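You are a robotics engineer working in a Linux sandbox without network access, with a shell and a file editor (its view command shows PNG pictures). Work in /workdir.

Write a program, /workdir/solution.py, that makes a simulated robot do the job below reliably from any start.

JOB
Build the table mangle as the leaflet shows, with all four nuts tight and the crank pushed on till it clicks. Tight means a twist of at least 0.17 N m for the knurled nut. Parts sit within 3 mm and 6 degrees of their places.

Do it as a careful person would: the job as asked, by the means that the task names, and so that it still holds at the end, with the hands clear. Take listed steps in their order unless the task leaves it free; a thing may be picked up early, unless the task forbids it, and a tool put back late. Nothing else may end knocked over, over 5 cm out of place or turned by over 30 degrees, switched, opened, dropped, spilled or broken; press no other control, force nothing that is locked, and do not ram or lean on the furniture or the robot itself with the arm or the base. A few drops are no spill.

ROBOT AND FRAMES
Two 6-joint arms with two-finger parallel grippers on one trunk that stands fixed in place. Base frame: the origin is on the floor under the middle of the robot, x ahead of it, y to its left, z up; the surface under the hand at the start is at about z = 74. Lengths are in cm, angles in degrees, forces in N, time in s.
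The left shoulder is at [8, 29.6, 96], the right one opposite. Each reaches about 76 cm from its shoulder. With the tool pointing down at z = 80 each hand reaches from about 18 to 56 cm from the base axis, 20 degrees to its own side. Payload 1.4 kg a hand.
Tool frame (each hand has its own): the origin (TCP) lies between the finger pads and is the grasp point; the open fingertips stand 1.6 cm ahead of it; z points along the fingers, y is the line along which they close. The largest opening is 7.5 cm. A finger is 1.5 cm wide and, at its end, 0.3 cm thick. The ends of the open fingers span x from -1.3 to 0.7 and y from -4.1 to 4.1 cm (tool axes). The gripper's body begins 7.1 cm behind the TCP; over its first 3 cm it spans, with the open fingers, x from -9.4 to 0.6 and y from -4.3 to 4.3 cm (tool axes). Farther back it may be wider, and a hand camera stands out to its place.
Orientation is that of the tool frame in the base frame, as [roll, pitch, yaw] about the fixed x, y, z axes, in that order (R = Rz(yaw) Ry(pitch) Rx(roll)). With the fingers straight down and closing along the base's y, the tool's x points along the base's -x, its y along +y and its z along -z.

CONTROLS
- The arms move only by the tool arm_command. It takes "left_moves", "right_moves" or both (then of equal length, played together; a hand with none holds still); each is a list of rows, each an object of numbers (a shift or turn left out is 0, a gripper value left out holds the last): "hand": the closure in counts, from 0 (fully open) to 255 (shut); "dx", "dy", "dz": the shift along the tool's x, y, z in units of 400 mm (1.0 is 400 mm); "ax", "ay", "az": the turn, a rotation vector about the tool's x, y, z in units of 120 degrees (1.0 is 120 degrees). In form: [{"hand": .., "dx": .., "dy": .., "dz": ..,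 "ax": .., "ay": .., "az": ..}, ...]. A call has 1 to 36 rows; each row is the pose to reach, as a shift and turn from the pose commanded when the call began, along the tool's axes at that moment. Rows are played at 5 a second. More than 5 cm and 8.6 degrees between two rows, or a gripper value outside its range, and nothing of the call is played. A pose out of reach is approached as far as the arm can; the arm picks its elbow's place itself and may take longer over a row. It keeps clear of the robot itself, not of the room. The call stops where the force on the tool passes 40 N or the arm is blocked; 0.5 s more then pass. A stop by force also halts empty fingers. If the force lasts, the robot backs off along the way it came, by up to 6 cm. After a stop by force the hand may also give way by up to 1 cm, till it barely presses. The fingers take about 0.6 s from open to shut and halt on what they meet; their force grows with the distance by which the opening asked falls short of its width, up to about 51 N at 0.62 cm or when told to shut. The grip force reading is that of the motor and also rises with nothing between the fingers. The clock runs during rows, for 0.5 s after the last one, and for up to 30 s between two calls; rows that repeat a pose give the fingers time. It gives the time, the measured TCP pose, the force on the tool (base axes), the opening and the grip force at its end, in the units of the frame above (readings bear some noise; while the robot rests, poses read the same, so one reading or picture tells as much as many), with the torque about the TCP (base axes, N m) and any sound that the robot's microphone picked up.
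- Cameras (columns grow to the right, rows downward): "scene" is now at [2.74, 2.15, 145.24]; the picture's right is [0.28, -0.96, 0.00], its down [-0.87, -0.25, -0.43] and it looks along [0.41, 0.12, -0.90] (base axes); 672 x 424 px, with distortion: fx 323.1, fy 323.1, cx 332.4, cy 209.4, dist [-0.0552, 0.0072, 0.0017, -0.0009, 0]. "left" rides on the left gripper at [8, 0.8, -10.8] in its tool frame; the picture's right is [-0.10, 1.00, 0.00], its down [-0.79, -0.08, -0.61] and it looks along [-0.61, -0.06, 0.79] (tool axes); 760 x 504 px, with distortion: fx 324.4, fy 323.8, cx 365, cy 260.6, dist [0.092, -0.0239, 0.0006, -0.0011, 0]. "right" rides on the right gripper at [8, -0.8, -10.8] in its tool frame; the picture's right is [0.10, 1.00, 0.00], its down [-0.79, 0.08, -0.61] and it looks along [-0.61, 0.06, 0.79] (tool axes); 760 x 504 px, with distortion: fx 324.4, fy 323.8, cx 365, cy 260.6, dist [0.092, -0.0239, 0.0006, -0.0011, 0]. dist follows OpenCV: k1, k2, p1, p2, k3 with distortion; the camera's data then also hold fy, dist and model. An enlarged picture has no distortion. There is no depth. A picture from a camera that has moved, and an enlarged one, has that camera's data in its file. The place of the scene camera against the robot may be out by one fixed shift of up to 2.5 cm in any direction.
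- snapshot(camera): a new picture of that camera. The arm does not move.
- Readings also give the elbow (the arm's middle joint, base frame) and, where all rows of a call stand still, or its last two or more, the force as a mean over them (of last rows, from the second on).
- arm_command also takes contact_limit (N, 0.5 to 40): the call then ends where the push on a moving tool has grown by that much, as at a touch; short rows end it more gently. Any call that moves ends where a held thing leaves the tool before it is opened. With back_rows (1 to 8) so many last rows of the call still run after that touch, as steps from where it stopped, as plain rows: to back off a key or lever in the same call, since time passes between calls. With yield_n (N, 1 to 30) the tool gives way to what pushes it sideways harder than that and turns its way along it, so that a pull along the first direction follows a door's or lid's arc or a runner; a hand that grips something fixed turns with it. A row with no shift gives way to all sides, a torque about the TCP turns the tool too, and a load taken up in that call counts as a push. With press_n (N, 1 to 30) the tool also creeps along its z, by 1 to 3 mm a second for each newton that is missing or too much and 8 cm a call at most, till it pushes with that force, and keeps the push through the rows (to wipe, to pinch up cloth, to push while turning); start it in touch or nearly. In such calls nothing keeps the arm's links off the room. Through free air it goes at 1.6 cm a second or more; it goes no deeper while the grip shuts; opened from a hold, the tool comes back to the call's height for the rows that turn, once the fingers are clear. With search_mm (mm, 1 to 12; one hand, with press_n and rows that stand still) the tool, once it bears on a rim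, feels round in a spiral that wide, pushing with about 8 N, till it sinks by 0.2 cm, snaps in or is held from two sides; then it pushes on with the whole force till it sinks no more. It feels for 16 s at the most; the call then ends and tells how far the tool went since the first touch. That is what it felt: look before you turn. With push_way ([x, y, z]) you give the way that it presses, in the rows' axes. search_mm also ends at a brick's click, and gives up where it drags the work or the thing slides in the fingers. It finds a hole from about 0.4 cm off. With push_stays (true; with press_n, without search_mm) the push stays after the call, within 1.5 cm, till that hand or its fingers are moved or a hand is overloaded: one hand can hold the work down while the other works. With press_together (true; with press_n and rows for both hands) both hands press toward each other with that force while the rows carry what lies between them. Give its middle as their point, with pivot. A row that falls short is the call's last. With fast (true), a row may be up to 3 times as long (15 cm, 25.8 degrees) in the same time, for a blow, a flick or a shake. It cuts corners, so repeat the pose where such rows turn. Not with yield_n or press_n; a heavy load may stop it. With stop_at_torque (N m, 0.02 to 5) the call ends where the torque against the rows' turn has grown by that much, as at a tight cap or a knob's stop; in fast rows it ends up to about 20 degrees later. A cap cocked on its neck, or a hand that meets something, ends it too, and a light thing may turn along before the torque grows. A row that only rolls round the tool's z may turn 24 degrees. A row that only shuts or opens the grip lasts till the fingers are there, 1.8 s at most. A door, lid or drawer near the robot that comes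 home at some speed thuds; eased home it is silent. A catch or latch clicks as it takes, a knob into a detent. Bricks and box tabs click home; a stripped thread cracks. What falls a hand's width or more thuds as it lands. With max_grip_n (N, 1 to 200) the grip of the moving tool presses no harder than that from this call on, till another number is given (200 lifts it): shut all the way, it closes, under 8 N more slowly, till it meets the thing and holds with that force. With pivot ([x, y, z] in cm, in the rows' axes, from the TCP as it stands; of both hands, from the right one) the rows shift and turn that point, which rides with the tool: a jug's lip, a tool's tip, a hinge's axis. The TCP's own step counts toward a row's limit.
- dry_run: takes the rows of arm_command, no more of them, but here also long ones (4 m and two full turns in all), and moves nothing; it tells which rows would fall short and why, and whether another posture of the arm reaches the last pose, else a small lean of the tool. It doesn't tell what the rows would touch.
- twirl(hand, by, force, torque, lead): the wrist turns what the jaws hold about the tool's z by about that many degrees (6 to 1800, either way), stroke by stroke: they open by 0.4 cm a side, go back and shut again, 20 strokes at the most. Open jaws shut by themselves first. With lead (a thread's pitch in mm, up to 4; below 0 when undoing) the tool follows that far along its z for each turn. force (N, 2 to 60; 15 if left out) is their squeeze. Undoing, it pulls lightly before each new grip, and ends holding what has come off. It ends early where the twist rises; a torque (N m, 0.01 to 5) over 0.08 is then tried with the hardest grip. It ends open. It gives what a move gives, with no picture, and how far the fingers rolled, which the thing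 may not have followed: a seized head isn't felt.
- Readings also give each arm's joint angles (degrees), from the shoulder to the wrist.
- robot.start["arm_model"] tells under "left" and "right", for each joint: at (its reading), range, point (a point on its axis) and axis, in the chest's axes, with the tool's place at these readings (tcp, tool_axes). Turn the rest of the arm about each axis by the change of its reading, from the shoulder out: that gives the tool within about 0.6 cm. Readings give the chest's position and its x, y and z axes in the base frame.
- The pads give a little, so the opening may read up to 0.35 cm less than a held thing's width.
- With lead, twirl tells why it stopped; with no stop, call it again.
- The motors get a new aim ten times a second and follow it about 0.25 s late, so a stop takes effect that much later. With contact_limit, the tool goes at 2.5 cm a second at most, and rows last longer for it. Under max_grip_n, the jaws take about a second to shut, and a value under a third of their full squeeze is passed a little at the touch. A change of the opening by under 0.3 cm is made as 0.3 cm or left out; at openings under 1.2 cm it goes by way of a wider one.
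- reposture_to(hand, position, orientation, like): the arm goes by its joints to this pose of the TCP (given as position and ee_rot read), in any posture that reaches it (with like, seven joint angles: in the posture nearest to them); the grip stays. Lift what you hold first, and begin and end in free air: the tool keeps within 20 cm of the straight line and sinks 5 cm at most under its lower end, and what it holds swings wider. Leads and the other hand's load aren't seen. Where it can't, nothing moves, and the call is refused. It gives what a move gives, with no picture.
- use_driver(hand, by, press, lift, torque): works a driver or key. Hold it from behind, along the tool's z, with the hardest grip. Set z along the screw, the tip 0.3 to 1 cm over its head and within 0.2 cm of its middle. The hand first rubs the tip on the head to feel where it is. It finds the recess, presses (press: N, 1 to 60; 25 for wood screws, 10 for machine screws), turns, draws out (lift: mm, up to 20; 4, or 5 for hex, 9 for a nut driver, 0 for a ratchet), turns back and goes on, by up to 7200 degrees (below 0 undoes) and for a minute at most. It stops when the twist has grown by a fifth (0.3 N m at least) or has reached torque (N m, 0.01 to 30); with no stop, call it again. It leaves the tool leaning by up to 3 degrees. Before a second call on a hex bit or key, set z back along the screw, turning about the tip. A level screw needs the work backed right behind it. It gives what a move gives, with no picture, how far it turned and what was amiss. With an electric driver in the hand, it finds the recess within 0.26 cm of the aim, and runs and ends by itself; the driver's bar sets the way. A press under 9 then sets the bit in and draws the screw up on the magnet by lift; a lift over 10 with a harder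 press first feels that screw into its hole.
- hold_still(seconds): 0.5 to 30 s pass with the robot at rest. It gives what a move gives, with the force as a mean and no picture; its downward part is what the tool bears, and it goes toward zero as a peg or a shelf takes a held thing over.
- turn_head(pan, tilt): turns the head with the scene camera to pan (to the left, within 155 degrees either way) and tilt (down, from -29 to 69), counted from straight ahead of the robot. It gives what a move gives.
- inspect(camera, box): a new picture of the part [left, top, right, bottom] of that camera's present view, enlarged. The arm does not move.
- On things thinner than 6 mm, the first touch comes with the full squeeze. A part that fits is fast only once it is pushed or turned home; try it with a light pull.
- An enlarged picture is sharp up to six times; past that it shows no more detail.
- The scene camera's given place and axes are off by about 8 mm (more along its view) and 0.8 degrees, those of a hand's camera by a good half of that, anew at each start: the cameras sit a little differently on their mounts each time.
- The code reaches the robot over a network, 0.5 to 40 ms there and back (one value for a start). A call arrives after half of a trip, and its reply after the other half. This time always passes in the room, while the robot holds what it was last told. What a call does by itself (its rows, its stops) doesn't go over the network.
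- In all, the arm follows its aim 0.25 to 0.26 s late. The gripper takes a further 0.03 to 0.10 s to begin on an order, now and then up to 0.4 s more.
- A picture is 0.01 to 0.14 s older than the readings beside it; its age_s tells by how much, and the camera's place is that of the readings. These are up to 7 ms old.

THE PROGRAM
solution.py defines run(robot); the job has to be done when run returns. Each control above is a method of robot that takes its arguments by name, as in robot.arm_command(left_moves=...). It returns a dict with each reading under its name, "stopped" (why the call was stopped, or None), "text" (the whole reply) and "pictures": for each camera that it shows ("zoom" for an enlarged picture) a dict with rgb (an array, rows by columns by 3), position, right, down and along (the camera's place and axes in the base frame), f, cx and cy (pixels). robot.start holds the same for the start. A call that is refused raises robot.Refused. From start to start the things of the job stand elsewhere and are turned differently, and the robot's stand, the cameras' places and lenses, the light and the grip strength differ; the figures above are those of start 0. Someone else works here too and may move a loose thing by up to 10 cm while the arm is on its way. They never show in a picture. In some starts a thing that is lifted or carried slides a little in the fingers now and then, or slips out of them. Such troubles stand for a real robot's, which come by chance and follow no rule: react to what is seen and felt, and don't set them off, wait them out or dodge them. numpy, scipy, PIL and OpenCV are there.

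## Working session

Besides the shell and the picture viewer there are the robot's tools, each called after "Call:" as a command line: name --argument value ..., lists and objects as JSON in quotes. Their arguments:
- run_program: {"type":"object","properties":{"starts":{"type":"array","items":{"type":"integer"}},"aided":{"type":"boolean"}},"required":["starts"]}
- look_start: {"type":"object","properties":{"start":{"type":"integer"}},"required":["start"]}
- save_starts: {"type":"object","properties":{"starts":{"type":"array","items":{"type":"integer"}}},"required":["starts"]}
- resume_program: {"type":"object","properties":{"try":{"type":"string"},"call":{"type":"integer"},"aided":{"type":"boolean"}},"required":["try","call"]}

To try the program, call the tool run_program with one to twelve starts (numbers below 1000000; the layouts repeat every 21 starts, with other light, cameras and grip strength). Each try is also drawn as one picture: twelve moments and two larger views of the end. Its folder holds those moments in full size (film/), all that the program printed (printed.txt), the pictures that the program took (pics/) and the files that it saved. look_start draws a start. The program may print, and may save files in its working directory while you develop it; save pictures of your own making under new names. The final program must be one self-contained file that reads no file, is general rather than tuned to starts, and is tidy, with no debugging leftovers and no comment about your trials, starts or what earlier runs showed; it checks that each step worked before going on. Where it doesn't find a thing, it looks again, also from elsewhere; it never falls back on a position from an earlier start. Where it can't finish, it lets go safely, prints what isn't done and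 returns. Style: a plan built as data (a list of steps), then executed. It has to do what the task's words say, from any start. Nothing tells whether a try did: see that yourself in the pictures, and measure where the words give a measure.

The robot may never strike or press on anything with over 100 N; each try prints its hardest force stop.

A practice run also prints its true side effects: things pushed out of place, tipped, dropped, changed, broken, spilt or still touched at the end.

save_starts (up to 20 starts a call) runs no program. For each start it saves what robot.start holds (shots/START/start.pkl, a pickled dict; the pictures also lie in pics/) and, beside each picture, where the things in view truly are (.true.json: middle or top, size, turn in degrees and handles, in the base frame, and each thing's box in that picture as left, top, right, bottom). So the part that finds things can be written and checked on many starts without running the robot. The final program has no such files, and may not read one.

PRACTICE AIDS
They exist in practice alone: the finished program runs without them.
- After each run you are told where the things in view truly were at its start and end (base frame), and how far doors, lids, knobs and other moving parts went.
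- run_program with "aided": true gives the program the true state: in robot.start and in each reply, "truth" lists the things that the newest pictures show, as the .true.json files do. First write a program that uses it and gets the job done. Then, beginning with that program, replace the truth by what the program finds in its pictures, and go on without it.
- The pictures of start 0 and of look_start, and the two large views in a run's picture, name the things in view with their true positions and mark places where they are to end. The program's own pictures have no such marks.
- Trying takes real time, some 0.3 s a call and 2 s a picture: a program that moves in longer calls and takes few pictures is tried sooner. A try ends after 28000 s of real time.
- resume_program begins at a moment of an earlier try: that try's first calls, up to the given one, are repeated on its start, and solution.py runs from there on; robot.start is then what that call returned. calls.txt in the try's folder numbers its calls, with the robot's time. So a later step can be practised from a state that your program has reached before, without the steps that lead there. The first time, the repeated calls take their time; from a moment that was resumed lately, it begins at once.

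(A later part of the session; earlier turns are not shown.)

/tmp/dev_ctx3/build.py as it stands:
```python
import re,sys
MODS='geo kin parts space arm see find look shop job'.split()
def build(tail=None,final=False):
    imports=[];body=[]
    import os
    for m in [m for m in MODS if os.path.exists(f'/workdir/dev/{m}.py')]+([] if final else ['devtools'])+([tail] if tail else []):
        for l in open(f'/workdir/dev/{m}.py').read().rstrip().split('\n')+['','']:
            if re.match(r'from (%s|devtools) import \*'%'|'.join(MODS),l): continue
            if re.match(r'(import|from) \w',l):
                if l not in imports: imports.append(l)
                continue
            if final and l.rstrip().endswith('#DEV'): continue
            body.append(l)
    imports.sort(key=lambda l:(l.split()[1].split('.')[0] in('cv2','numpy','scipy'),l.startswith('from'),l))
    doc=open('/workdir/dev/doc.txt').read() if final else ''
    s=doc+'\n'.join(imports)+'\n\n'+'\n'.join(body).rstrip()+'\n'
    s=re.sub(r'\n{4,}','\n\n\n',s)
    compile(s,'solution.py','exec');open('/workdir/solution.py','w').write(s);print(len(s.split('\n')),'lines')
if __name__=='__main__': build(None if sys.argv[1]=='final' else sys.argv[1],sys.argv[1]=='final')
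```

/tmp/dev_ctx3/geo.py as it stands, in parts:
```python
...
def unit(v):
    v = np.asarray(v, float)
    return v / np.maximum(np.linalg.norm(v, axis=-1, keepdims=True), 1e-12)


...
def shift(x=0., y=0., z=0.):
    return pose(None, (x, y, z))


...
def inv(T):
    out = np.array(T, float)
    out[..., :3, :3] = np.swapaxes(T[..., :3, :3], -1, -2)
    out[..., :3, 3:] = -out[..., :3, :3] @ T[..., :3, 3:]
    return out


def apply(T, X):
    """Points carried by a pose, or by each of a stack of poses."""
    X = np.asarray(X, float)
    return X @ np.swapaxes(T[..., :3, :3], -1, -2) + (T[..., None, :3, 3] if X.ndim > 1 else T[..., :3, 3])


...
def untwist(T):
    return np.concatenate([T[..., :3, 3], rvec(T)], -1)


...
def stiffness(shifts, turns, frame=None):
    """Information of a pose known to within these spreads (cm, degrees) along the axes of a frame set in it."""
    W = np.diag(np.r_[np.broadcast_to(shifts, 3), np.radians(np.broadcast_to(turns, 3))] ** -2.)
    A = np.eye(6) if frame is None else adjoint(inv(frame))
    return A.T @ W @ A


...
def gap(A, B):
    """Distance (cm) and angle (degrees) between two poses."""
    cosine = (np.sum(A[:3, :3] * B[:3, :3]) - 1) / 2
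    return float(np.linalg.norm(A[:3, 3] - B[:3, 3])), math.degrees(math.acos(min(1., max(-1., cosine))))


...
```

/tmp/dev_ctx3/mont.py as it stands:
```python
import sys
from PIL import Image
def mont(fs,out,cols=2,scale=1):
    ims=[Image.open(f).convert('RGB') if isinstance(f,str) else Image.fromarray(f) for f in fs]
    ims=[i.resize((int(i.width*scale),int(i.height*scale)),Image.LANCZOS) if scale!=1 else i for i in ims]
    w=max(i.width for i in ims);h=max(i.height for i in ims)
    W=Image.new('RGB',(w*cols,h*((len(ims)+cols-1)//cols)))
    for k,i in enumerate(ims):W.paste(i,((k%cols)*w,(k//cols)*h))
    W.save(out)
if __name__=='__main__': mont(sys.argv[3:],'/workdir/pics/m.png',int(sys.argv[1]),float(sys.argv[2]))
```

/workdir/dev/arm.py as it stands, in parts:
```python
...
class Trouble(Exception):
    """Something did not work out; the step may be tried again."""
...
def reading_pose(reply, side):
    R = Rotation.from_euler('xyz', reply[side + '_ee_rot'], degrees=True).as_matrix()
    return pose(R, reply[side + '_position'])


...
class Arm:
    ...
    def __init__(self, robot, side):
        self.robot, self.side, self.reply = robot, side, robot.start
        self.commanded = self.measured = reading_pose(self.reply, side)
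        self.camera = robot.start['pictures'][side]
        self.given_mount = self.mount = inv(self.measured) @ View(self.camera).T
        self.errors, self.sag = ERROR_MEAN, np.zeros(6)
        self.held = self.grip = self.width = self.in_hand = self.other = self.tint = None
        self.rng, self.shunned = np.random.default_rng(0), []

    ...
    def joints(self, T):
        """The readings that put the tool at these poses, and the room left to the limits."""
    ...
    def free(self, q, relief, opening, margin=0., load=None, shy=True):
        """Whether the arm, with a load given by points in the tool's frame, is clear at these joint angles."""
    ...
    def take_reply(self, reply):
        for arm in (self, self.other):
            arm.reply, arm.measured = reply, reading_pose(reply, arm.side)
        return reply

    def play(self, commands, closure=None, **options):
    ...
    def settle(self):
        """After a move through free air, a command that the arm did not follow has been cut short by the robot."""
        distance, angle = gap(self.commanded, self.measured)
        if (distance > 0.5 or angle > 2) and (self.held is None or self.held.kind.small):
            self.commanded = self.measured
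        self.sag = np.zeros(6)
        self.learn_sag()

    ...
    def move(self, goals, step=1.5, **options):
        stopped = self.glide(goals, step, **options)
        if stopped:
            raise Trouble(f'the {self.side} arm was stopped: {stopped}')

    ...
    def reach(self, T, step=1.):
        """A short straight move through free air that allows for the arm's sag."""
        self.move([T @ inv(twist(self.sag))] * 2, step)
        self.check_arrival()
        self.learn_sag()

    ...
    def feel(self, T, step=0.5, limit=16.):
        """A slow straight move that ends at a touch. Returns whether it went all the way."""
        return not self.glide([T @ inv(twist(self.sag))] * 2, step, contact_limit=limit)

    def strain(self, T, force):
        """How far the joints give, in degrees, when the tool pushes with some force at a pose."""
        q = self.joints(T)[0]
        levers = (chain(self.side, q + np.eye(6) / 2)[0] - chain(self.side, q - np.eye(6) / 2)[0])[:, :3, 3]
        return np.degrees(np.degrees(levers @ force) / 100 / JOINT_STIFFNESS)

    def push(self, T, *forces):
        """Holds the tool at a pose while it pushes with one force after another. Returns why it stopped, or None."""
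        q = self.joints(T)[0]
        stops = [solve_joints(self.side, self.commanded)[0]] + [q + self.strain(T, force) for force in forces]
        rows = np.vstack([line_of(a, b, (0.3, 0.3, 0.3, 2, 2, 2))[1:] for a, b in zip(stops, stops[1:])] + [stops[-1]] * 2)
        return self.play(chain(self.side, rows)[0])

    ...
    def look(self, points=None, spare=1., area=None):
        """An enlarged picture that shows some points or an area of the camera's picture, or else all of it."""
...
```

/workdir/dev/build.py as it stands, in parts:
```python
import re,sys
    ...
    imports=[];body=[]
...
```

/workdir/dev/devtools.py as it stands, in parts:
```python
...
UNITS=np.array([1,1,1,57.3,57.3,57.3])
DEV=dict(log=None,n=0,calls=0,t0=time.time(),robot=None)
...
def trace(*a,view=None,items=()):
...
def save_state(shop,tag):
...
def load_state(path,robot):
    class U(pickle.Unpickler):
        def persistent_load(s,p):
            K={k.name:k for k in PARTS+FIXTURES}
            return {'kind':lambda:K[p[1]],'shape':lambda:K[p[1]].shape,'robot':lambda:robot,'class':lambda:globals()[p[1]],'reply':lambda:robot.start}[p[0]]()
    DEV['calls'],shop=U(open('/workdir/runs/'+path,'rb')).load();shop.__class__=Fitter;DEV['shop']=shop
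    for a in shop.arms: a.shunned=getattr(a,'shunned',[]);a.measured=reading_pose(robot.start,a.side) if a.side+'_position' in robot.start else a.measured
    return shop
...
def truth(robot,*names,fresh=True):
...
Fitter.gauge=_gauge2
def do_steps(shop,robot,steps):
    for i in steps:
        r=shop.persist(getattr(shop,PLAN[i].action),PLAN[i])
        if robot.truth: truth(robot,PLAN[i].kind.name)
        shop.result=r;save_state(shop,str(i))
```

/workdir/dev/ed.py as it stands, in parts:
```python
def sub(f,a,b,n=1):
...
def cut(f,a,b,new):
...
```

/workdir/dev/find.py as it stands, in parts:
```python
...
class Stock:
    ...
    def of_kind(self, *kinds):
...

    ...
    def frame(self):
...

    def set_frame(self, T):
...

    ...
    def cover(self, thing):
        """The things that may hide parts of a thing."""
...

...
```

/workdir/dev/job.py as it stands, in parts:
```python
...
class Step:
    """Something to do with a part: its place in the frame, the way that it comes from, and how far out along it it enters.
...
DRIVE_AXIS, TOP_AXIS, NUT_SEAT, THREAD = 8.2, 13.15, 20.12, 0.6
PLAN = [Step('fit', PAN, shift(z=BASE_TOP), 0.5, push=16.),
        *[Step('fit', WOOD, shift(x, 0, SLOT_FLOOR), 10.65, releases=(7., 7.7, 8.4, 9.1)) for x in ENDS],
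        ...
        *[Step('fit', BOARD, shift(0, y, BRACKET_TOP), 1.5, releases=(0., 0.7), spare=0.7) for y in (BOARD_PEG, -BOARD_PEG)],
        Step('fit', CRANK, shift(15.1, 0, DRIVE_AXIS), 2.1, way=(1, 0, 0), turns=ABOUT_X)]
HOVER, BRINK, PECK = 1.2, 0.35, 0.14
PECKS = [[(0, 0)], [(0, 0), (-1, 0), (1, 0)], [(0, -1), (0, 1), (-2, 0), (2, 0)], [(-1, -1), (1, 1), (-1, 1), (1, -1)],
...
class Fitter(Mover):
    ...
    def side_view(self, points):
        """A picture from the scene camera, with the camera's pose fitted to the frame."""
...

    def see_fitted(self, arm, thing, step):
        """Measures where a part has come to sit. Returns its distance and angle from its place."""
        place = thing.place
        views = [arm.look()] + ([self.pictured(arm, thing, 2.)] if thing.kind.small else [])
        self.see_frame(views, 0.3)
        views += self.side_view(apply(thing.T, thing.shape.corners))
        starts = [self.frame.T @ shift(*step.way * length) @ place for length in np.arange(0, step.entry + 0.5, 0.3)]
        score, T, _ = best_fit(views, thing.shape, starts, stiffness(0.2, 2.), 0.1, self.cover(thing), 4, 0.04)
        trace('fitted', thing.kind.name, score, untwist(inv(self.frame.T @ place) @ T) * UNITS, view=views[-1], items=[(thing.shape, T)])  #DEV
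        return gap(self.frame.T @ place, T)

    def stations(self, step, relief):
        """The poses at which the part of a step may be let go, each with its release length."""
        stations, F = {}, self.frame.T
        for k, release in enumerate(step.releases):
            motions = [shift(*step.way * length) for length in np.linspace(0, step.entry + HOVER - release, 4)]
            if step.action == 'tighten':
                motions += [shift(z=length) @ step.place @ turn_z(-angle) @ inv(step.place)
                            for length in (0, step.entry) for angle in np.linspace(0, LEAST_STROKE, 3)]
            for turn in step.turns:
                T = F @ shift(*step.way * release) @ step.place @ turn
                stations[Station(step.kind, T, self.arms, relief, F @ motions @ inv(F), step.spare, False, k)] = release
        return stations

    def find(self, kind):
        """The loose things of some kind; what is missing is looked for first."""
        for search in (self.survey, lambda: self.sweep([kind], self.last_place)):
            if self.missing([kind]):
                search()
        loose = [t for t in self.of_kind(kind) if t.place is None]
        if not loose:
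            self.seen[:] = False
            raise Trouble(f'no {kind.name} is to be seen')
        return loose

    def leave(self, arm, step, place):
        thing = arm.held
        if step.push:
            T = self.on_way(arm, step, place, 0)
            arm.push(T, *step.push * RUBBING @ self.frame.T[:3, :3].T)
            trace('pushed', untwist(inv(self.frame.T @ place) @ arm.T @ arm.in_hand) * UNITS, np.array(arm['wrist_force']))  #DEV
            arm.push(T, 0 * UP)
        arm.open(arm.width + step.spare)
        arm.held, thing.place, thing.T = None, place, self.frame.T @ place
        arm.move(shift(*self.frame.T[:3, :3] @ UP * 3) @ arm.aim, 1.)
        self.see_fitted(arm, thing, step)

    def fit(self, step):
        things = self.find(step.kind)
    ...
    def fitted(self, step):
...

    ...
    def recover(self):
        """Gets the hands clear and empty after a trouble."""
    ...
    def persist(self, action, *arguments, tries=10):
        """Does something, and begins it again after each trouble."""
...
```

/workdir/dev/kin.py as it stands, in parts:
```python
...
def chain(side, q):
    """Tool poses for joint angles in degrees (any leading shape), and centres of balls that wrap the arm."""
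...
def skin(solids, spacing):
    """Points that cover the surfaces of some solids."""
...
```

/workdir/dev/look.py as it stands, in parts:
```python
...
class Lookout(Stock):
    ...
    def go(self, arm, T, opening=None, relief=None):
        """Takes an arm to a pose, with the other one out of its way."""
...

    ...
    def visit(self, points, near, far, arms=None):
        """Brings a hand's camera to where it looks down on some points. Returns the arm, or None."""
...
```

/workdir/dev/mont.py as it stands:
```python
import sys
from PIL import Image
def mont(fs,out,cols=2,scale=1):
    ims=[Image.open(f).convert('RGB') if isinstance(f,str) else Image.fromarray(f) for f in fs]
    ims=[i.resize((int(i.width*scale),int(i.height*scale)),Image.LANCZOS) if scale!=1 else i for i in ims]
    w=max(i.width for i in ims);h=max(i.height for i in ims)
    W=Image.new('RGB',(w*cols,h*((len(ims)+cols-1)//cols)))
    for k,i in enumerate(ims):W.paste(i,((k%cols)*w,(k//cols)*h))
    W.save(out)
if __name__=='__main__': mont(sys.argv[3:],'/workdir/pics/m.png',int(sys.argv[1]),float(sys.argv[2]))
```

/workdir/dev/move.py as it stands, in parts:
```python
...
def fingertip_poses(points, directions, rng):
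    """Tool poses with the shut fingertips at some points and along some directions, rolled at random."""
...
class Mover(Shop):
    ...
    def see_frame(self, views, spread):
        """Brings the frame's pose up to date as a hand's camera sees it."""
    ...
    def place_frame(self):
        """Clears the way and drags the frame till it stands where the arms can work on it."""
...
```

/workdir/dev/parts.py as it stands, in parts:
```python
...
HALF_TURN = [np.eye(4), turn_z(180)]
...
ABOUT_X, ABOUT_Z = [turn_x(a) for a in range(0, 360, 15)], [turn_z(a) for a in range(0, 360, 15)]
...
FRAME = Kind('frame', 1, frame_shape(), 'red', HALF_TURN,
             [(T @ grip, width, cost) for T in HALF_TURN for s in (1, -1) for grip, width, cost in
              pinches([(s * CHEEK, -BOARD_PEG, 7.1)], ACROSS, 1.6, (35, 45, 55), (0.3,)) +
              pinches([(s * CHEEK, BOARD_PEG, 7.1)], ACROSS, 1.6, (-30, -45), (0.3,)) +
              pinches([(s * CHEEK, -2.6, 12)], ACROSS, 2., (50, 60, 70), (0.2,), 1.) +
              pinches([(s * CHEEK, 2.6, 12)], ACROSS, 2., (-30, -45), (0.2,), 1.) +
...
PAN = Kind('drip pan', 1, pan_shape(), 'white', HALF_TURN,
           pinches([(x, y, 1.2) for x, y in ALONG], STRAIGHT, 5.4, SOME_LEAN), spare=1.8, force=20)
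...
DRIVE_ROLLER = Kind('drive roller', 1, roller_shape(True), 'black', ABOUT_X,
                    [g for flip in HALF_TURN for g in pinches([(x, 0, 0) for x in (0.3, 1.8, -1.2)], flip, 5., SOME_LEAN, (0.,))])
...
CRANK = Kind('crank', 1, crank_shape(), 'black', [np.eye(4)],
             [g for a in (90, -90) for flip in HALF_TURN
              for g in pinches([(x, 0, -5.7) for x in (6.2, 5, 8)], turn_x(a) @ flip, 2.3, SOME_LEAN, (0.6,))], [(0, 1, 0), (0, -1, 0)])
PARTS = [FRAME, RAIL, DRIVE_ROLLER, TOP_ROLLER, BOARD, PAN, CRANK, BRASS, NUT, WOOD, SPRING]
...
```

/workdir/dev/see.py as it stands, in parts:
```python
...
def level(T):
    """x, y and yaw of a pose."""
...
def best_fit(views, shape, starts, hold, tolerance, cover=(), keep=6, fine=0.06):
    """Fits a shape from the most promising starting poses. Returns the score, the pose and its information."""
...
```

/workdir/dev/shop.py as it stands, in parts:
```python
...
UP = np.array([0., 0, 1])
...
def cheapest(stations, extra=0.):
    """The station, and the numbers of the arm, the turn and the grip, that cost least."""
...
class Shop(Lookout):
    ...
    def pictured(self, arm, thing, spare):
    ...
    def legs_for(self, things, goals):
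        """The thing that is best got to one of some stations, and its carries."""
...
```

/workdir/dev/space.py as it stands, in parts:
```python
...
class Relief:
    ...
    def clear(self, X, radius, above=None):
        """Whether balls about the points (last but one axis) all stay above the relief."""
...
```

```bash
cd /workdir/dev; cat find.py; grep -n "^def \|^class \|    def " see.py geo.py kin.py | sed 's/:$//' | cut -c1-150; cat e9.py | head -20; cat ed.py; ls ../runs | tail -5; tail -3 ../runs/034_start33/calls.txt
```

```text
from see import *

# ---------------------------------------------------------------- what is where

TABLE_MIDDLE = table_grid(1, (30, -20), (62, 65)).reshape(-1, 3)
ON_CRADLE = 0.9


class Stock:
    """The things that have been found, and the table that they lie on."""

    def __init__(self):
        self.things, self.outline = [], None
        self.grid = table_grid(1.)
        self.seen = np.zeros(self.grid.shape[:2], bool)

    def of_kind(self, *kinds):
        return [t for t in self.things if t.kind in kinds]

    def missing(self, kinds=PARTS):
        return [kind for kind in kinds if len(self.of_kind(kind)) < kind.count]

    @property
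    def frame(self):
        return self.of_kind(FRAME)[0]

    def set_frame(self, T):
        self.frame.T = T
        for thing in self.things:
            if thing.place is not None:
                thing.T = T @ thing.place

    def carry(self, T):
        """Moves the whole map."""
        for thing in self.things:
            thing.T = T @ thing.T
        self.outline = apply(T, section(self.outline, 2, TABLE))[:, :2]

    def cover(self, thing):
        """The things that may hide parts of a thing."""
        return [(t.shape, t.T, 0.05) for t in self.things
                if t is not thing and np.linalg.norm(t.centre - thing.centre) < t.shape.radius + thing.shape.radius + 12]

    def ground(self, points):
        """Points set down on the table, or on the flat things that lie there."""
        out = np.array(points, float)
        out[..., 2] = TABLE
        for thing in self.of_kind(PEG_BOARD, BOARD, CRADLE, FRAME):
            if thing.place is None:
                corners = thing.shape.solids[0].corners
                over = (np.abs(apply(inv(thing.T), out)[..., :2]) < corners.max(0)[:2]).all(-1)
                out[..., 2] = np.where(over, np.maximum(out[..., 2], thing.T[2, 3] + corners[:, 2].max()), out[..., 2])
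        return out

    def screen(self, scan, *without):
        """Hides the known things in a scan, but for the flat ones that others may lie on."""
        for thing in self.things:
            if thing not in without and (thing.kind not in (BOARD, PEG_BOARD) or thing.place is not None):
                scan.hide(thing.shape, thing.T, 0.25 * scan.scale(thing.centre))

    def find_large(self, scan, kind, height=0.1):
        """Adds the missing things of one kind that a scan shows."""
        step = 1.4 if kind is LEAFLET else 0.7
        spots = table_grid(step).reshape(-1, 3)
        spots = spots[inset(self.outline, spots) > -3]
        uv = scan.view.project(spots + (0, 0, 1 if kind is FRAME else kind.shape.centre[2]))
        reach = 3 * scan.scale(scan.view.on_plane(scan.view.size / 2, TABLE)) if kind in (CRANK, RAIL) else 3
        painted = cv2.morphologyEx((scan.paint(kind.paint) & ~scan.hidden).astype(np.uint8), cv2.MORPH_OPEN, disc(2.5))
        spots = spots[(lookup(cv2.dilate(painted, np.ones((int(2 * reach),) * 2)), uv) > 0) & scan.view.inside(uv, -100)]
        if kind in (DRIVE_ROLLER, TOP_ROLLER):
            spots = spots + (0, 0, ON_CRADLE)
        found = scan.best(kind, spots, 0.7 * step, 7 + kind.count, height=height) if len(spots) else []
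        trace('large', kind.name, *[t.score for t in found[:4]])  #DEV
        for thing in found:
            apart = all(np.linalg.norm(thing.centre - t.centre) > 4 for t in self.things if t.kind is not CRADLE)
            if kind in self.missing([kind]) and thing.score > 0.3 and apart:
                self.things.append(thing)
                if kind not in (BOARD, PEG_BOARD):
                    scan.hide(thing.shape, thing.T, 0.25 * scan.scale(thing.centre))
                if kind is TOP_ROLLER and self.of_kind(DRIVE_ROLLER) and self.missing([CRADLE]):
                    middle = (thing.T[:3, 3] + self.of_kind(DRIVE_ROLLER)[0].T[:3, 3]) / 2
                    self.things.append(Thing(CRADLE, on_table([middle[0], middle[1], heading(thing.T[:, 0])])))
                    scan.hide(CRADLE.shape, self.things[-1].T, 0.8 * scan.scale(middle))

    def sunk(self, thing):
        """How deep a thing reaches into the table or the flat things on it."""
        points = apply(thing.T, thing.shape.points[::7])
        flats = [t for t in self.of_kind(PEG_BOARD, BOARD) if t.place is None]
        return max([TABLE - points[:, 2].min()] + [-t.shape.distance(apply(inv(t.T), points)).min() for t in flats])

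    def identify(self, scan, paint, point, spread, count=3):
        """The small part of some paint that fits best near a point: lying level, or else tipped on an edge."""
        steps = np.arange(-spread, spread + 0.01, 0.2)
        spots = self.ground(point + np.array([(a, b, 0) for a in steps for b in steps]))
        around = section(circle(1.8 + spread / 2), 2, 0)
        uphill = (self.ground(point + around)[:, 2] - TABLE) @ around
        found = []
        for kind in [kind for kind in PARTS if kind.small and kind.paint == paint]:
            for height in np.unique(spots[:, 2].round(1)):
                found += [(t.score, t) for t in scan.best(kind, spots[spots[:, 2].round(1) == height], 0.2, count, height=0.01, tilt=0.3)]
            if np.linalg.norm(uphill) > 0.5 and kind is not SPRING and max(found, default=(0,), key=lambda f: f[0])[0] < 0.72:
                for angle in (14, 30):
                    tip = pose(rot(unit(np.cross(uphill, (0, 0, 1))) * math.radians(angle)))
                    found += [(t.score - 0.06, t) for t in scan.best(kind, spots * (1, 1, 0) + (0, 0, TABLE), 0.2, count, tip, 0.1, 10)]
        return max(found, key=lambda f: f[0] - 0.15 * (self.sunk(f[1]) > 0.35), default=(0, None))[1]

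    def find_small(self, scan, enlarge=None):
        """Adds the missing small parts that a scan shows; enlarge gives a closer scan of a place."""
        found = []
        for paint in sorted({kind.paint for kind in self.missing() if kind.small}):
            for point in scan.blobs(paint):
                thing = self.identify(scan, paint, point, 1.)
                if thing and thing.score > 0.15 and enlarge:
                    thing = self.identify(enlarge(thing.centre), paint, thing.centre, 0.6, 3)
                found += [thing] if thing else []
        found.sort(key=lambda t: -t.score)
        trace('small', *['%s %.2f' % (t.kind.name[:3], t.score) for t in found])  #DEV
        for thing in found:
            apart = all(np.linalg.norm(thing.centre - t.centre) > 1.7 for t in self.things if t.kind.small)
            if self.missing([thing.kind]) and thing.score > 0.3 and apart:
                self.things.append(thing)
see.py:19:def level(T)
see.py:24:def on_table(place)
see.py:28:def raised(T, height)
see.py:32:def at_height(view, shape, T, height)
see.py:38:def best_fit(views, shape, starts, hold, tolerance, cover=(), keep=6, fine=0.06)
see.py:49:def stitch(wide, pictures, f=880.)
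see.py:74:def table_grid(step, lo=(-25, -75), hi=(105, 115))
see.py:79:def lookup(image, uv)
see.py:84:class Scan
see.py:87:    def __init__(self, view, region, tint=None)
see.py:106:    def hide(self, shape, T, grow=2)
see.py:109:    def scale(self, point)
see.py:113:    def paint(self, name)
see.py:122:    def keep_to(self, outline)
see.py:129:    def ridges(self, pixels)
see.py:142:    def table(self)
see.py:152:    def candidates(self, kind, spots, tolerance, count, tip)
see.py:189:    def agreement(self, kind, T, tolerance)
see.py:206:    def best(self, kind, spots, tolerance, count, tip=np.eye(4), height=0.1, tilt=0.5)
see.py:217:    def blobs(self, paint)
see.py:231:def true_level(view, things)
see.py:245:def inset(outline, points)
see.py:253:def seat_misread(view, T)
see.py:266:def likeness(kind, A, B)
geo.py:9:def unit(v)
geo.py:14:def rot(v)
geo.py:18:def rvec(R)
geo.py:22:def pose(R=None, p=(0, 0, 0))
geo.py:30:def shift(x=0., y=0., z=0.)
geo.py:34:def turn_x(deg)
geo.py:38:def turn_y(deg)
geo.py:42:def turn_z(deg)
geo.py:46:def inv(T)
geo.py:53:def apply(T, X)
geo.py:59:def twist(v)
geo.py:64:def untwist(T)
geo.py:68:def adjoint(T)
geo.py:74:def stiffness(shifts, turns, frame=None)
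geo.py:81:def between(A, B, step, degrees=360.)
geo.py:89:def gap(A, B)
geo.py:95:def heading(v)
geo.py:99:def wrap(deg)
geo.py:105:class Solid
geo.py:108:    def __init__(self, a, b, tag='', drawn=True)
geo.py:122:    def moved(self, T)
geo.py:127:def section(outline, axis, at)
geo.py:131:def prism(outline, axis, lo, hi, tag='', drawn=True)
geo.py:135:def rectangle(u0, u1, v0, v1)
geo.py:139:def box(x0, x1, y0, y1, z0, z1, tag='', drawn=True)
geo.py:143:def circle(r, centre=(0, 0), n=32)
geo.py:148:def rounded(hu, hv, r)
geo.py:154:def cone(axis, centre, r0, r1, lo, hi, tag='', n=32)
geo.py:158:def tube(a, b, r)
geo.py:163:def rod(axis, centre, r, lo, hi, tag='', bevel=(0, 0), n=32)
geo.py:175:def ring(outline, axis, at)
geo.py:180:class Shape
geo.py:183:    def __init__(self, solids, wires=(), spacing=0.25, layout=None)
geo.py:218:    def _exposed(self, points, tangents, n1, n2)
geo.py:230:    def distance(self, X)
geo.py:236:    def blocks(self, X, eye, grow=-0.015)
geo.py:252:    def outline(self, eye)
geo.py:263:class View
geo.py:266:    def __init__(self, picture, T=None)
geo.py:282:    def shrunk(self, factor)
geo.py:294:    def pixels(self, Y)
geo.py:298:    def project(self, X)
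geo.py:301:    def inside(self, uv, border=2)
geo.py:306:    def on_plane(self, uv, z)
geo.py:312:    def tones(self, blur)
geo.py:320:    def mask(self, shape, T)
geo.py:331:def sample(image, uv)
geo.py:336:class Trace
geo.py:339:    def __init__(self, view, shape, T, reach, cover=(), most=500)
geo.py:374:    def offsets(self, M, points=None)
geo.py:379:    def match(self, offsets, sigma)
geo.py:386:    def jacobian(self, M, Y)
geo.py:391:    def equations(self, M, sigma, weights=1.)
geo.py:398:    def support(self, M, sigma)
geo.py:404:def fit_pose(views, shape, T, reaches, prior=None, cover=(), most=500)
geo.py:419:def edge_score(views, shape, T, tolerance, cover=(), most=500)
kin.py:17:def foot(side)
kin.py:22:def tool(yaw=0., lean=0., roll=0., at=(0, 0, 0))
kin.py:27:def spin(axis, angle)
kin.py:37:def chain(side, q)
kin.py:55:def solve_joints(side, T)
kin.py:78:def fingers(opening)
kin.py:89:def skin(solids, spacing)
from devtools import *
@guarded
def run(robot):
    shop=load_state('032_start28/state_map.pkl',robot);L,R=shop.arms
    nut=min(shop.of_kind(NUT),key=lambda t:t.centre[0])
    arm=shop.visit(nut.centre[None]+np.array([[0,0,0],[1,0,0],[0,1,0.]]),18,26,[R]);trace('visit',arm is not None)
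    v=R.look();trace('v',view=v,items=[(nut.shape,nut.T),(ROBOT_BODY,np.eye(4))])
    shop.go(R,tool(0,-25,0,(26,-4,88)),3.5)
    v=R.look();trace('v',view=v,items=[(nut.shape,nut.T),(ROBOT_BODY,np.eye(4))])
    def dry(Ts):
        st=untwist(inv(R.commanded)@np.array(Ts));st=np.c_[st[:,:3]/40,np.degrees(st[:,3:])/120]
        r=robot._r.dry_run(right_moves=[dict(zip(('dx','dy','dz','ax','ay','az'),map(float,s))) for s in st])
        return r['text']
    for yaw,lean,z in [(0,-30,75.6),(0,-15,75.6),(0,0,75.6),(90,0,75.6),(90,30,75.6),(0,-30,78),(0,-30,82),(0,-30,86),(0,-45,75.6)]:
        Ts=[tool(yaw,lean,0,(x,-4,z)) for x in np.arange(27,11,-.5)]
        trace(yaw,lean,z,dry(Ts)[:420].replace('\n',' | '))
def sub(f,a,b,n=1):
    f='/workdir/dev/'+f;s=open(f).read();assert a in s,(f,a);open(f,'w').write(s.replace(a,b) if n==0 else s.replace(a,b,n))
def cut(f,a,b,new):
    f='/workdir/dev/'+f;s=open(f).read();i=s.index(a);j=s.index(b,i+1) if b else len(s);open(f,'w').write(s[:i]+new+s[j:])
033_start38
033_start39
033_start40
034_start33
035_start28
208 472.2 s inspect
209 472.6 s snapshot
210 476.6 s hold_still
```

```bash
cd /workdir/dev; cat > /tmp/e.py <<'EOF'
from ed import *
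sub('arm.py','''        q = self.joints(T)[0]
        levers = (chain(self.side, q + np.eye(6) / 2)[0] - chain(self.side, q - np.eye(6) / 2)[0])[:, :3, 3]
''','''        q = self.joints(T)[0][..., None, :]
        levers = (chain(self.side, q + np.eye(6) / 2)[0] - chain(self.side, q - np.eye(6) / 2)[0])[..., :3, 3]
''')
sub('arm.py','''            arm.reply, arm.measured = reply, reading_pose(reply, arm.side)
''','''            arm.reply, arm.measured = reply, reading_pose(reply, arm.side)
        self.clicks += 'click' in reply['text']
''')
sub('arm.py',"self.rng, self.shunned = np.random.default_rng(0), []","self.rng, self.shunned, self.clicks = np.random.default_rng(0), [], 0")
sub('devtools.py',"a.shunned=getattr(a,'shunned',[]);","a.shunned=getattr(a,'shunned',[]);a.clicks=0;")
sub('job.py',"PLAN = [Step('fit', PAN,","""CRANK_PLACE, HUB_END = shift(15.1, 0, DRIVE_AXIS), (2.92, 0, 0)
PLAN = [Step('set_up', FRAME, np.eye(4), 0.),
        Step('fit', PAN,""")
sub('job.py',"""        Step('fit', CRANK, shift(15.1, 0, DRIVE_AXIS), 2.1, way=(1, 0, 0), turns=ABOUT_X)]""",
"""        Step('fit', CRANK, CRANK_PLACE, 2.1, way=(1, 0, 0), releases=(0.5,), turns=ABOUT_X),
        Step('click', CRANK, CRANK_PLACE, 2.1, way=(1, 0, 0), turns=ABOUT_X)]""")
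cut('job.py','    def see_fitted(','    def stations(','''    def see_fitted(self, arm, thing, step):
        """Measures where a part has come to sit. Returns the score of the fit and the pose in the frame's coordinates."""
        place = shift(*step.place[:3, 3] - thing.place[:3, 3]) @ thing.place
        views = [arm.look()] + ([self.pictured(arm, thing, 2.)] if thing.kind.small else [])
        self.see_frame(views, 0.3)
        views += self.side_view(apply(thing.T, thing.shape.corners))
        starts = [self.frame.T @ shift(*step.way * length) @ place @ turn
                  for length in np.arange(0, step.entry + 0.5, 0.3) for turn in step.turns]
        hold = stiffness(0.2, (2. if len(step.turns) == 1 else 10., 2., 2.))
        score, T, _ = best_fit(views, thing.shape, starts, hold, 0.1 if len(step.turns) == 1 else 0.3, self.cover(thing), 4, 0.04)
        trace('fitted', thing.kind.name, score, untwist(inv(self.frame.T @ place) @ T) * UNITS, view=views[-1], items=[(thing.shape, T)])  #DEV
        return score, inv(self.frame.T) @ T

    def poke_for(self, spot, way, n=12000):
        """The cost, the arm and the tool's pose that suit best to press on a spot with the shut fingertips.

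        The spot, the way of the push and the pose are given in the frame's coordinates."""
        F, relief, options = self.frame.T, self.relief(), []
        pointing = unit(way + 0.7 * self.rng.normal(size=(n, 3)))
        poses = fingertip_poses(np.array(spot), pointing[pointing @ way > 0.35], self.rng)
        for arm in self.arms:
            T = poses[arm.joints(F @ poses)[1] > 6][:500]
            q, room = arm.joints(np.array([F @ shift(*-way * length) @ T for length in np.linspace(0.8, POKE_RUN_UP, 3)]))
            ok = (room.min(0) > 4) & arm.free(q, relief, 0, 0.3, shy=False).all(0)
            give = np.abs(arm.strain(F @ T[ok], F[:3, :3] @ way * 25)).max(-1, initial=0)
            cost = give / 5 + 0.2 * np.maximum(0, 6 + give - room[:, ok].min(0)) + 2 * (1 - T[ok, :3, 2] @ way)
            options += [(c, arm, U) for c, U in zip(cost, T[ok])]
        return min(options, key=lambda o: o[0], default=(np.inf, None, None))

    def poke(self, spot, way, forces):
        """Presses on a spot of the assembly harder and harder, till something clicks. Returns the arm."""
        cost, arm, T = self.poke_for(spot, way)
        if arm is None:
            raise Trouble('no hand gets to where it has to press')
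        trace('poke', arm.side, cost, T[:3, 2], T[:3, 0])  #DEV
        self.go(arm, self.frame.T @ shift(*-way * POKE_RUN_UP) @ T, 0.)
        self.see_frame([arm.look()], 0.5)
        direction, clicks = self.frame.T[:3, :3] @ way, arm.clicks
        arm.reach(self.frame.T @ shift(*-way) @ T)
        arm.feel(self.frame.T @ T)
        for force in forces:
            length = np.clip((arm.T - self.frame.T @ T)[:3, 3] @ direction, -0.5, 2.)
            stopped = arm.push(shift(*direction * (length + 0.1)) @ self.frame.T @ T, force * direction)
            trace('poked', force, (inv(self.frame.T) @ arm.T - T)[:3, 3], gap(self.frame.T @ T, arm.T)[1], np.array(arm['wrist_force']) @ self.frame.T[:3, :3], arm.clicks)  #DEV
            if stopped or arm.clicks > clicks:
                break
        arm.push(arm.T, 0 * UP)
        arm.move(self.frame.T @ shift(*-way * POKE_RUN_UP) @ T, 1.)
        arm.settle()
        return arm

    def set_up(self, step):
        """Puts the frame within reach, and lets its x point to the end at which the crank is better fitted."""
        self.place_frame()
        roller, crank = (next(s for s in PLAN if s.kind is kind) for kind in (DRIVE_ROLLER, CRANK))
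        rollers, poses, costs = self.find(DRIVE_ROLLER), self.frame.T @ HALF_TURN, []
        for T in poses:
            self.set_frame(T)
            relief = self.relief(*self.of_kind(*PARTS[1:]))
            cost = [self.poke_for(apply(CRANK_PLACE, HUB_END), -crank.way)[0], 20., 20.]
            with suppress(NoGrip):
                cost[1] = self.legs_for(rollers, list(self.stations(roller, relief)))[3]
            with suppress(NoGrip):
                cost[2] = cheapest(list(self.stations(crank, relief)))[0].costs.min()
            swing = apply(T @ CRANK_PLACE @ np.array(ABOUT_X), CRANK.skin)
            costs.append(np.minimum(cost, 20).sum() + 20 * (not relief.clear(swing, 0.5, 0).all()))
            trace('crank end', level(T), np.array(cost), costs[-1])  #DEV
        self.set_frame(poses[np.argmin(costs)])

    def click(self, step):
        """Presses the crank home."""
        crank = self.fitted(step)
        clicks = sum(arm.clicks for arm in self.arms)
        arm = self.poke(apply(crank.place, HUB_END), -step.way, (8, 14, 20, 26, 31))
        self.see_fitted(self.visit(apply(crank.T, CRANK.skin[::9]), 20, 30) or arm, crank, step)
        if sum(arm.clicks for arm in self.arms) == clicks:
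            raise Trouble('the crank does not click')

''')
sub('job.py',"HOVER, BRINK, PECK = 1.2, 0.35, 0.14","HOVER, BRINK, PECK, POKE_RUN_UP = 1.2, 0.35, 0.14, 4.")
sub('job.py',"""        self.see_fitted(arm, thing, step)

    def fit(""","""        score, place = self.see_fitted(arm, thing, step)
        if thing.kind is CRANK and score > 0.3:
            thing.place = place
            self.set_frame(self.frame.T)

    def fit(""")
cut('devtools.py','def do_steps(',None,'''def do_steps(shop,robot,steps,tries=4):
    for i in steps:
        trace('STEP',i,PLAN[i].action,PLAN[i].kind.name)
        try: shop.persist(getattr(shop,PLAN[i].action),PLAN[i],tries=tries)
        except Exception as e:
            trace('FAILED',i,traceback.format_exc() if not isinstance(e,Trouble) else e)
            try: shop.recover()
            except Exception: trace(traceback.format_exc())
            if i<6: raise
        if robot.truth and i: truth(robot,PLAN[i].kind.name,*['drive']*(i>20))
        save_state(shop,str(i))
''')
EOF
PYTHONPATH=. python3 /tmp/e.py; head -3 job.py
cat > d10.py <<'EOF'
from maps import *
import builtins,time
builtins.trace=lambda *a,**k:print(*a)
shop=load_state('034_start33/state_frame.pkl',R)
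shop.place_frame=lambda:None
t=time.time();shop.set_up(PLAN[0]);print(time.time()-t)
EOF
python3 d10.py
```

```text
from move import *
from contextlib import suppress

crank end [  35.53   22.75 -123.12] [2.28 0.   0.16] 2.4426022405975565
crank end [35.53 22.75 56.88] [3.91 0.   0.16] 4.068732891409081
1.7508699893951416
```

```bash
cd /workdir/dev; cat > e10.py <<'EOF'
from devtools import *
@guarded
def run(robot):
    shop=load_state('034_start33/state_frame.pkl',robot)
    robot.snapshot(camera='scene')
    do_steps(shop,robot,[0,1,2,3,4,5,6,7,8,9,10,11,12,19,21,22])
EOF
python3 build.py e10
```

```text
2827 lines
```

Call:
resume_program --try "034_start33" --call 210 --aided true

```text
start 33: the program ran to its end; ended at 806 s after 197 calls; force stops 0; side effects: mg seat0 is still touched; picture: runs/036_start33/film.png
truly, at the start (base frame, cm): mangle frame middle [54.3, 24.5, 84.7], turned -3.0 degrees; drip pan middle [39.3, 68.5, 75.0], turned 133.0 degrees; drive roller middle [46.9, 42.9, 77.4], turned 97.0 degrees; top roller middle [44.5, 51.4, 77.4], turned -83.0 degrees; wooden bearing middle [22.4, -21.6, 75.8], turned 111.0 degrees; brass bearing middle [47.6, -14.7, 76.1], turned 93.0 degrees; coil spring middle [45.1, 4.4, 75.3], turned -30.0 degrees; feed board middle [39.5, -12.0, 74.6], turned -90.0 degrees; wooden bearing middle [52.7, 8.8, 75.1], turned 6.0 degrees; brass bearing middle [61.0, -12.1, 76.1], turned 100.0 degrees; coil spring middle [29.7, -15.5, 76.2], turned -17.0 degrees; feed board middle [54.0, -13.0, 74.6], turned -91.0 degrees; top rail middle [30.6, 19.3, 75.9], turned -96.0 degrees; knurled nut middle [34.8, -10.1, 75.1], turned 98.0 degrees; knurled nut middle [34.8, -18.9, 74.8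], turned -42.0 degrees; knurled nut middle [48.9, -21.2, 74.8], turned 91.0 degrees
truly, at the end (base frame, cm): mangle frame middle [38.0, 22.7, 84.7], turned 56.0 degrees; drip pan middle [38.1, 22.7, 76.6], turned -123.0 degrees; drive roller middle [46.9, 42.9, 77.4], turned 97.0 degrees; top roller middle [44.5, 51.4, 77.4], turned -83.0 degrees; wooden bearing middle [52.0, 20.2, 79.4], turned 90.0 degrees; brass bearing middle [47.6, -14.7, 76.1], turned 93.0 degrees; coil spring middle [45.1, 4.4, 75.3], turned -30.0 degrees; feed board middle [39.5, -12.0, 74.6], turned -90.0 degrees; wooden bearing middle [52.7, 8.8, 75.1], turned 6.0 degrees; brass bearing middle [61.0, -12.1, 76.1], turned 100.0 degrees; coil spring middle [29.7, -15.5, 76.2], turned -17.0 degrees; feed board middle [54.0, -13.0, 74.6], turned -91.0 degrees; top rail middle [25.5, 68.6, 75.9], turned 89.0 degrees; knurled nut middle [34.8, -10.1, 75.1], turned 98.0 degrees; knurled nut middle [34.8, -18.9, 74.8], turned -42.0 degrees; knurled nut middle [48.9, -21.2, 74.8], turned 91.0 degrees
```

```bash
cd /workdir/dev; W=200 ../L ' (side|frame|seat|lower|held|refine|align|ERR|confirm|gripped|stroke) ' | sed 's/sag .*//'
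```

```text
c211 STEP 0 set_up frame
c211 ways .54 0
c211 way [] []
c211 crank end [35.53 22.75 -123.12] [2.28 0 .16] 2.44
c211 crank end [35.53 22.75 56.88] [3.91 0 .16] 4.07
c212 STATE 0 t=483 real=302
c212 STEP 1 fit drip pan
c212 legs drip pan 1 .60 left leans -.04 0 [36.74 68.30 75.01] [35.53 22.75 75.40]
c293 pushed [.24 -.43 -.11 -.79 -.64 .26] [1.80 -2.40 15.70]
c298 fitted drip pan .61 [-.14 -.10 .34 -3.18 -.04 .20] #28
c299   TRUE drip pan [-.06 .08 2.60] 1.00 tilt 5 [1.40 3.90]
c300 STATE 1 t=597 real=505
c300 STEP 2 fit wood
c317 small woo .57
c317 missing #29
c317 legs wood 1 2.71 left leans -.03 .18 [50.37 8.93 75.10] [28.65 12.18 87.25]
c321 TROUBLE the wood lies otherwise than it seemed
c321 legs wood 1 7.51 right leans -6.38 -29.82 [20.63 -21.95 75.69] [28.65 12.18 87.95]
c334 TROUBLE a straight move leaves the reach of the arm
c340 legs wood 2 17.34 right leans 0 0 [27.00 -32.00 75.10] [33.00 -32.00 74.00]
c352 legs wood 1 10.08 left leans 45.00 44.55 [33.00 -32.00 75.10] [29.27 12.18 86.70]
c359 small woo .14
c359 missing wood #38
c359 TROUBLE the wood is no longer where it was
c376 small woo .59 woo .22
c376 missing #39
c376 legs wood 2 12.69 right leans 14.97 15.00 [33.56 -32.34 75.10] [42.00 10 74.00]
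c389 legs wood 1 1.67 left leans 0 -.45 [42.00 10 75.10] [29.27 12.19 87.40]
c404 TROUBLE the left arm does not get where it is sent
c404 FAILED 2 the left arm does not get where it is sent
c407 Traceback (most recent call last):
  File "solution.py", line 2812, in do_steps
    try: shop.persist(getattr(shop,PLAN[i].action),PLAN[i],tries=tries)
         ~~~~~~~~~~~~^^^^^^^^^^^^^^^^^^^^^^^^^^^^^^^^^^^^^^^^^^^^^^^^^^
  File "solution.py", line 2683, in persist
    return action(*arguments)
  File "solution.py", line 2593, in fit
    self.insert(arm, step, place, release)
    ~~~~~~~~~~~^^^^^^^^^^^^^^^^^^^^^^^^^^^
  File "solution.py", line 2459, in insert
    self.align(arm, step, place)
    ~~~~~~~~~~^^^^^^^^^^^^^^^^^^
  File "solution.py", line 2436, in align
    arm.reach(self.on_way(arm, step, place, length), .5)
    ~~~~~~~~~^^^^^^^^^^^^^^^^^^^^^^^^^^^^^^^^^^^^^^^^^^^^
  File "solution.py", line 995, in reach
    self.check_arrival()
    ~~~~~~~~~~~~~~~~~~^^
  File "solution.py", line 1003, in check_arrival
    raise Trouble(f'the {self.side} arm does not get where it is sent')
<run_path>.Trouble: the left arm does not get where it is sent

During handling of the above exception, another exception occurred:

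Traceback (most recent call last):
  File "solution.py", line 2815, in do_steps
    try: shop.recover()
         ~~~~~~~~~~~~^^
  File "solution.py", line 2675, in recover
    self.put_down(arm)
    ~~~~~~~~~~~~~^^^^^
  File "solution.py", line 1999, in put_down
    self.put(arm, stop.T @ thing.kind.turns[turn])
    ~~~~~~~~^^^^^^^^^^^^^^^^^^^^^^^^^^^^^^^^^^^^^^
  File "solution.py", line 1987, in put
    arm.feel(goal)
    ~~~~~~~~^^^^^^
  File "solution.py", line 1007, in feel
    return not self.glide([T @ inv(twist(self.sag))] * 2, step, contact_limit=limit)
               ~~~~~~~~~~^^^^^^^^^^^^^^^^^^^^^^^^^^^^^^^^^^^^^^^^^^^^^^^^^^^^^^^^^^^
  File "solution.py", line 980, in glide
    raise Trouble('a straight move leaves the reach of the arm')
<run_path>.Trouble: a straight move leaves the reach of the arm

c407 Traceback (most recent call last):
  File "solution.py", line 2775, in run
    try: f(robot)
         ~^^^^^^^
  File "solution.py", line 2826, in run
    do_steps(shop,robot,[0,1,2,3,4,5,6,7,8,9,10,11,12,19,21,22])
    ~~~~~~~~^^^^^^^^^^^^^^^^^^^^^^^^^^^^^^^^^^^^^^^^^^^^^^^^^^^^
  File "solution.py", line 2812, in do_steps
    try: shop.persist(getattr(shop,PLAN[i].action),PLAN[i],tries=tries)
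         ~~~~~~~~~~~~^^^^^^^^^^^^^^^^^^^^^^^^^^^^^^^^^^^^^^^^^^^^^^^^^^
  File "solution.py", line 2683, in persist
    return action(*arguments)
  File "solution.py", line 2593, in fit
    self.insert(arm, step, place, release)
    ~~~~~~~~~~~^^^^^^^^^^^^^^^^^^^^^^^^^^^
  File "solution.py", line 2459, in insert
    self.align(arm, step, place)
    ~~~~~~~~~~^^^^^^^^^^^^^^^^^^
  File "solution.py", line 2436, in align
    arm.reach(self.on_way(arm, step, place, length), .5)
    ~~~~~~~~~^^^^^^^^^^^^^^^^^^^^^^^^^^^^^^^^^^^^^^^^^^^^
  File "solution.py", line 995, in reach
    self.check_arrival()
    ~~~~~~~~~~~~~~~~~~^^
  File "solution.py", line 1003, in check_arrival
    raise Trouble(f'the {self.side} arm does not get where it is sent')
<run_path>.Trouble: the left arm does not get where it is sent

c407 END real=772
```

```bash
cd /workdir/dev; W=150 ../L ' (side|frame) ' | sed 's/sag .*//' | awk '/STEP 1/{p=1} /FAILED/{p=0} p' | cut -c1-130 | head -150
```

```text
c212 STEP 1 fit drip pan
c212 legs drip pan 1 .60 left leans -.04 0 [36.74 68.30 75.01] [35.53 22.75 75.40]
c215 refine drip pan .48 [.34 .17 .24] 1.94 #1
c215 confirm drip pan .69
c217 refine drip pan .43 [.08 -.05 -.01] .21 #2
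c219 gripped drip pan 5.49 17.30 [.01 .05 .04 -.15 -.04 -.17]
c225 held drip pan .58 [-.51 .01 .19 .31 -1.92 -.03] #4
c225   ERR drip pan [-.22 -.07 .06] tilt 2.40 [1]
c225 align drip pan .86 [.44 .09 1.56 -.51 -2.60 .20] 
c229 held drip pan .54 [-.51 .02 .22 .59 -1.88 -.11] #6
c229   ERR drip pan [-.25 .02 .07] tilt .17 [1]
c229 align drip pan .14 [-.03 .04 .87 -.41 -.28 -.08] 
c230 lower -.05 [-.07 -.07 .33 -.34 .31 .09] [-3.60 -1.10 15.40]
c233 held drip pan .60 [-1.01 .02 .19 1.42 -2.88 .04] #8
c233   ERR drip pan [.26 0 .04] tilt .83 [0]
c233 align drip pan .88 [.49 .01 1.64 -1.07 -.60 -.27] 
c237 held drip pan .57 [-1.02 .03 .21 2.56 -2.38 .15] #10
c237   ERR drip pan [.26 -.03 -.02] tilt 1.04 [1]
c237 align drip pan .25 [-.03 .01 .88 -1.10 .44 .02] 
c240 held drip pan .59 [-1.03 .03 .21 3.33 -2.55 .15] #12
c240   ERR drip pan [.27 -.01 -.03] tilt .59 [2]
c240 align drip pan .22 [-.11 -.16 .77 -.90 -.07 .20] 
c243 held drip pan .59 [-1.03 .05 .21 4.15 -2.44 .16] #14
c243   ERR drip pan [.34 -.03 -.05] tilt .59 [3]
c243 align drip pan .16 [-.16 -.02 .85 -.81 .11 .15] 
c246 held drip pan .60 [-1.05 .05 .21 4.79 -2.52 .16] #16
c246   ERR drip pan [.32 -.02 -.07] tilt .64 [4]
c246 align drip pan .17 [-.12 -.09 .83 -.94 -.02 .22] 
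c248 lower -.05 [-.10 -.04 .35 -.07 .18 .03] [-5.20 -.10 15.30]
c251 lower -.05 [-.04 -.02 .36 .03 .27 .02] [-3.50 -.70 14.00]
c254 lower -.05 [-.14 .02 .34 .02 .53 .09] [-3.70 -1.00 13.50]
c257 held drip pan .62 [-1.11 .05 .15 5.12 -2.64 .09] #18
c257   ERR drip pan [.38 -.02 -.02] tilt .33 [4]
c257 align drip pan .13 [.02 -.03 1.68 -.33 .11 .18] 
c260 held drip pan .58 [-1.11 .05 .19 5.77 -2.05 .21] #20
c260   ERR drip pan [.31 -.05 .04] tilt .77 [5]
c260 align drip pan .21 [-.12 .02 .94 -.28 .58 -.29] 
c263 held drip pan .57 [-1.11 .06 .18 6.23 -2.09 .22] #22
c263   ERR drip pan [.34 0 .01] tilt .21 [5]
c263 align drip pan .13 [-.08 .07 .91 -.42 -.04 -.11] 
c265 lower -.05 [-.10 -.01 .33 -.06 .35 .09] [-3.90 -.20 14.50]
c268 lower -.05 [-.11 -.03 .32 -.16 .48 .18] [-4.70 0 14.30]
c271 lower -.05 [-.05 .06 .28 .15 .18 -.01] [-2.30 -.90 14.40]
c274 lower -.05 [-.17 -.01 .26 .03 .52 .27] [-2.00 -.90 12.90]
c277 held drip pan .61 [-.77 .07 .02 6.51 -1.77 .26] #24
c277   ERR drip pan [.04 -.09 .02] tilt .82 [5]
c277 align drip pan .44 [-.16 .01 1.82 -.12 .60 .20] 
c280 held drip pan .57 [-.78 .07 .05 7.06 -1.41 .37] #26
c280   ERR drip pan [.09 -.07 .03] tilt .70 [5]
c280 align drip pan .15 [.03 0 .93 -.77 .14 -.34] 
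c282 lower -.05 [-.11 .02 .36 -.07 .28 -.04] [-4.00 -2.50 15.80]
c285 lower -.05 [-.12 .02 .36 -.09 .26 .16] [-2.80 .40 13.60]
c288 lower -.05 [-.01 .09 .31 .01 -.08 .29] [-4.80 -1.10 15.40]
c291 lower -.05 [-.02 .06 .14 .12 -.07 .09] [-.80 -1.00 8.30]
c292 lower -.12 [-.03 .06 .14 .12 -.07 .09] [-1.30 .20 8.80]
c293 pushed [.24 -.43 -.11 -.79 -.64 .26] [1.80 -2.40 15.70]
c298 fitted drip pan .61 [-.14 -.10 .34 -3.18 -.04 .20] #28
c299   TRUE drip pan [-.06 .08 2.60] 1.00 tilt 5 [1.40 3.90]
c300 STATE 1 t=597 real=505
c300 STEP 2 fit wood
c317 small woo .57
c317 missing #29
c317 legs wood 1 2.71 left leans -.03 .18 [50.37 8.93 75.10] [28.65 12.18 87.25]
c321 confirm wood wooden bearing .26 3.06
c321 TROUBLE the wood lies otherwise than it seemed
c321 legs wood 1 7.51 right leans -6.38 -29.82 [20.63 -21.95 75.69] [28.65 12.18 87.95]
c324 confirm wood wooden bearing .51 .59
c324 refine wood .69 [-.07 -.02 .07] .93 #30
c324 seat 2.20 18.35 20.13
c326 refine wood .76 [.12 .08 .01] .69 #31
c328 gripped wood 2.91 57.30 [-.06 -.05 -.12 .27 -.06 .09]
c334 held wood .77 [0 0 .05 -.44 -4.05 .02] #33
c334   ERR wood [.04 0 .12] tilt 6.64 [6, 0]
c334 align wood .73 [-.93 -.13 11.73 5.75 4.54 .06] 
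c334 TROUBLE a straight move leaves the reach of the arm
c337 held wood .76 [-.01 0 .06 -.58 -4.40 -.15] #34
c340 legs wood 2 17.34 right leans 0 0 [27.00 -32.00 75.10] [33.00 -32.00 74.00]
c342 confirm wood wooden bearing .61 .38
c342 refine wood .70 [.05 0 -.12] .23 #35
c342 seat 2.20 10.41 11.99
c344 refine wood .68 [.10 -.04 .01] .27 #36
c346 gripped wood 2.86 58.20 [-.11 -.04 .04 -.08 -.35 -.33]
c349 held wood .73 [.02 .01 -.06 .08 .32 .10] #37
c352 legs wood 1 10.08 left leans 45.00 44.55 [33.00 -32.00 75.10] [29.27 12.18 86.70]
c357 confirm wood wooden bearing .09 3.14
c359 small woo .14
c359 missing wood #38
c359 TROUBLE the wood is no longer where it was
c376 small woo .59 woo .22
c376 missing #39
c376 legs wood 2 12.69 right leans 14.97 15.00 [33.56 -32.34 75.10] [42.00 10 74.00]
c378 confirm wood wooden bearing .57 .67
c378 refine wood .70 [.04 -.12 -.20] .52 #40
c378 seat 2.20 7.14 7.42
c380 refine wood .67 [.14 .11 .03] .19 #41
c382 gripped wood 2.88 58.00 [.11 .01 -.08 .13 -.12 .05]
c386 held wood .74 [-.16 0 -.01 -.18 .04 .19] #42
c389 legs wood 1 1.67 left leans 0 -.45 [42.00 10 75.10] [29.27 12.19 87.40]
c395 confirm wood wooden bearing .63 .69
c395 refine wood .66 [0 .03 -.08] .47 #43
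c395 seat 2.20 8.23 8.73
c397 refine wood .66 [-.03 -.09 -.01] .11 #44
c399 gripped wood 2.86 57.80 [-.06 -.10 -.13 -.11 -.14 -.18]
c403 held wood .64 [.01 0 .10 .63 -1.61 .07] #46
c403   ERR wood [.01 -.05 .01] tilt 2.38 [4, 0]
c403 align wood 1.35 [-1.19 1.13 13.61 3.63 .40 .03] 
c404 TROUBLE the left arm does not get where it is sent
```

```bash
cd /workdir/dev; rm -f ../pics/m.png; d=../runs/036_start33/dbg; python3 mont.py 2 1.0 $d/002.jpg $d/005.jpg $d/025.jpg $d/026.jpg $d/027.jpg $d/028.jpg; python3 -c "
import cv2;print(cv2.imread('../pics/m.png').shape)"
```

```text
(1515, 1520, 3)
```

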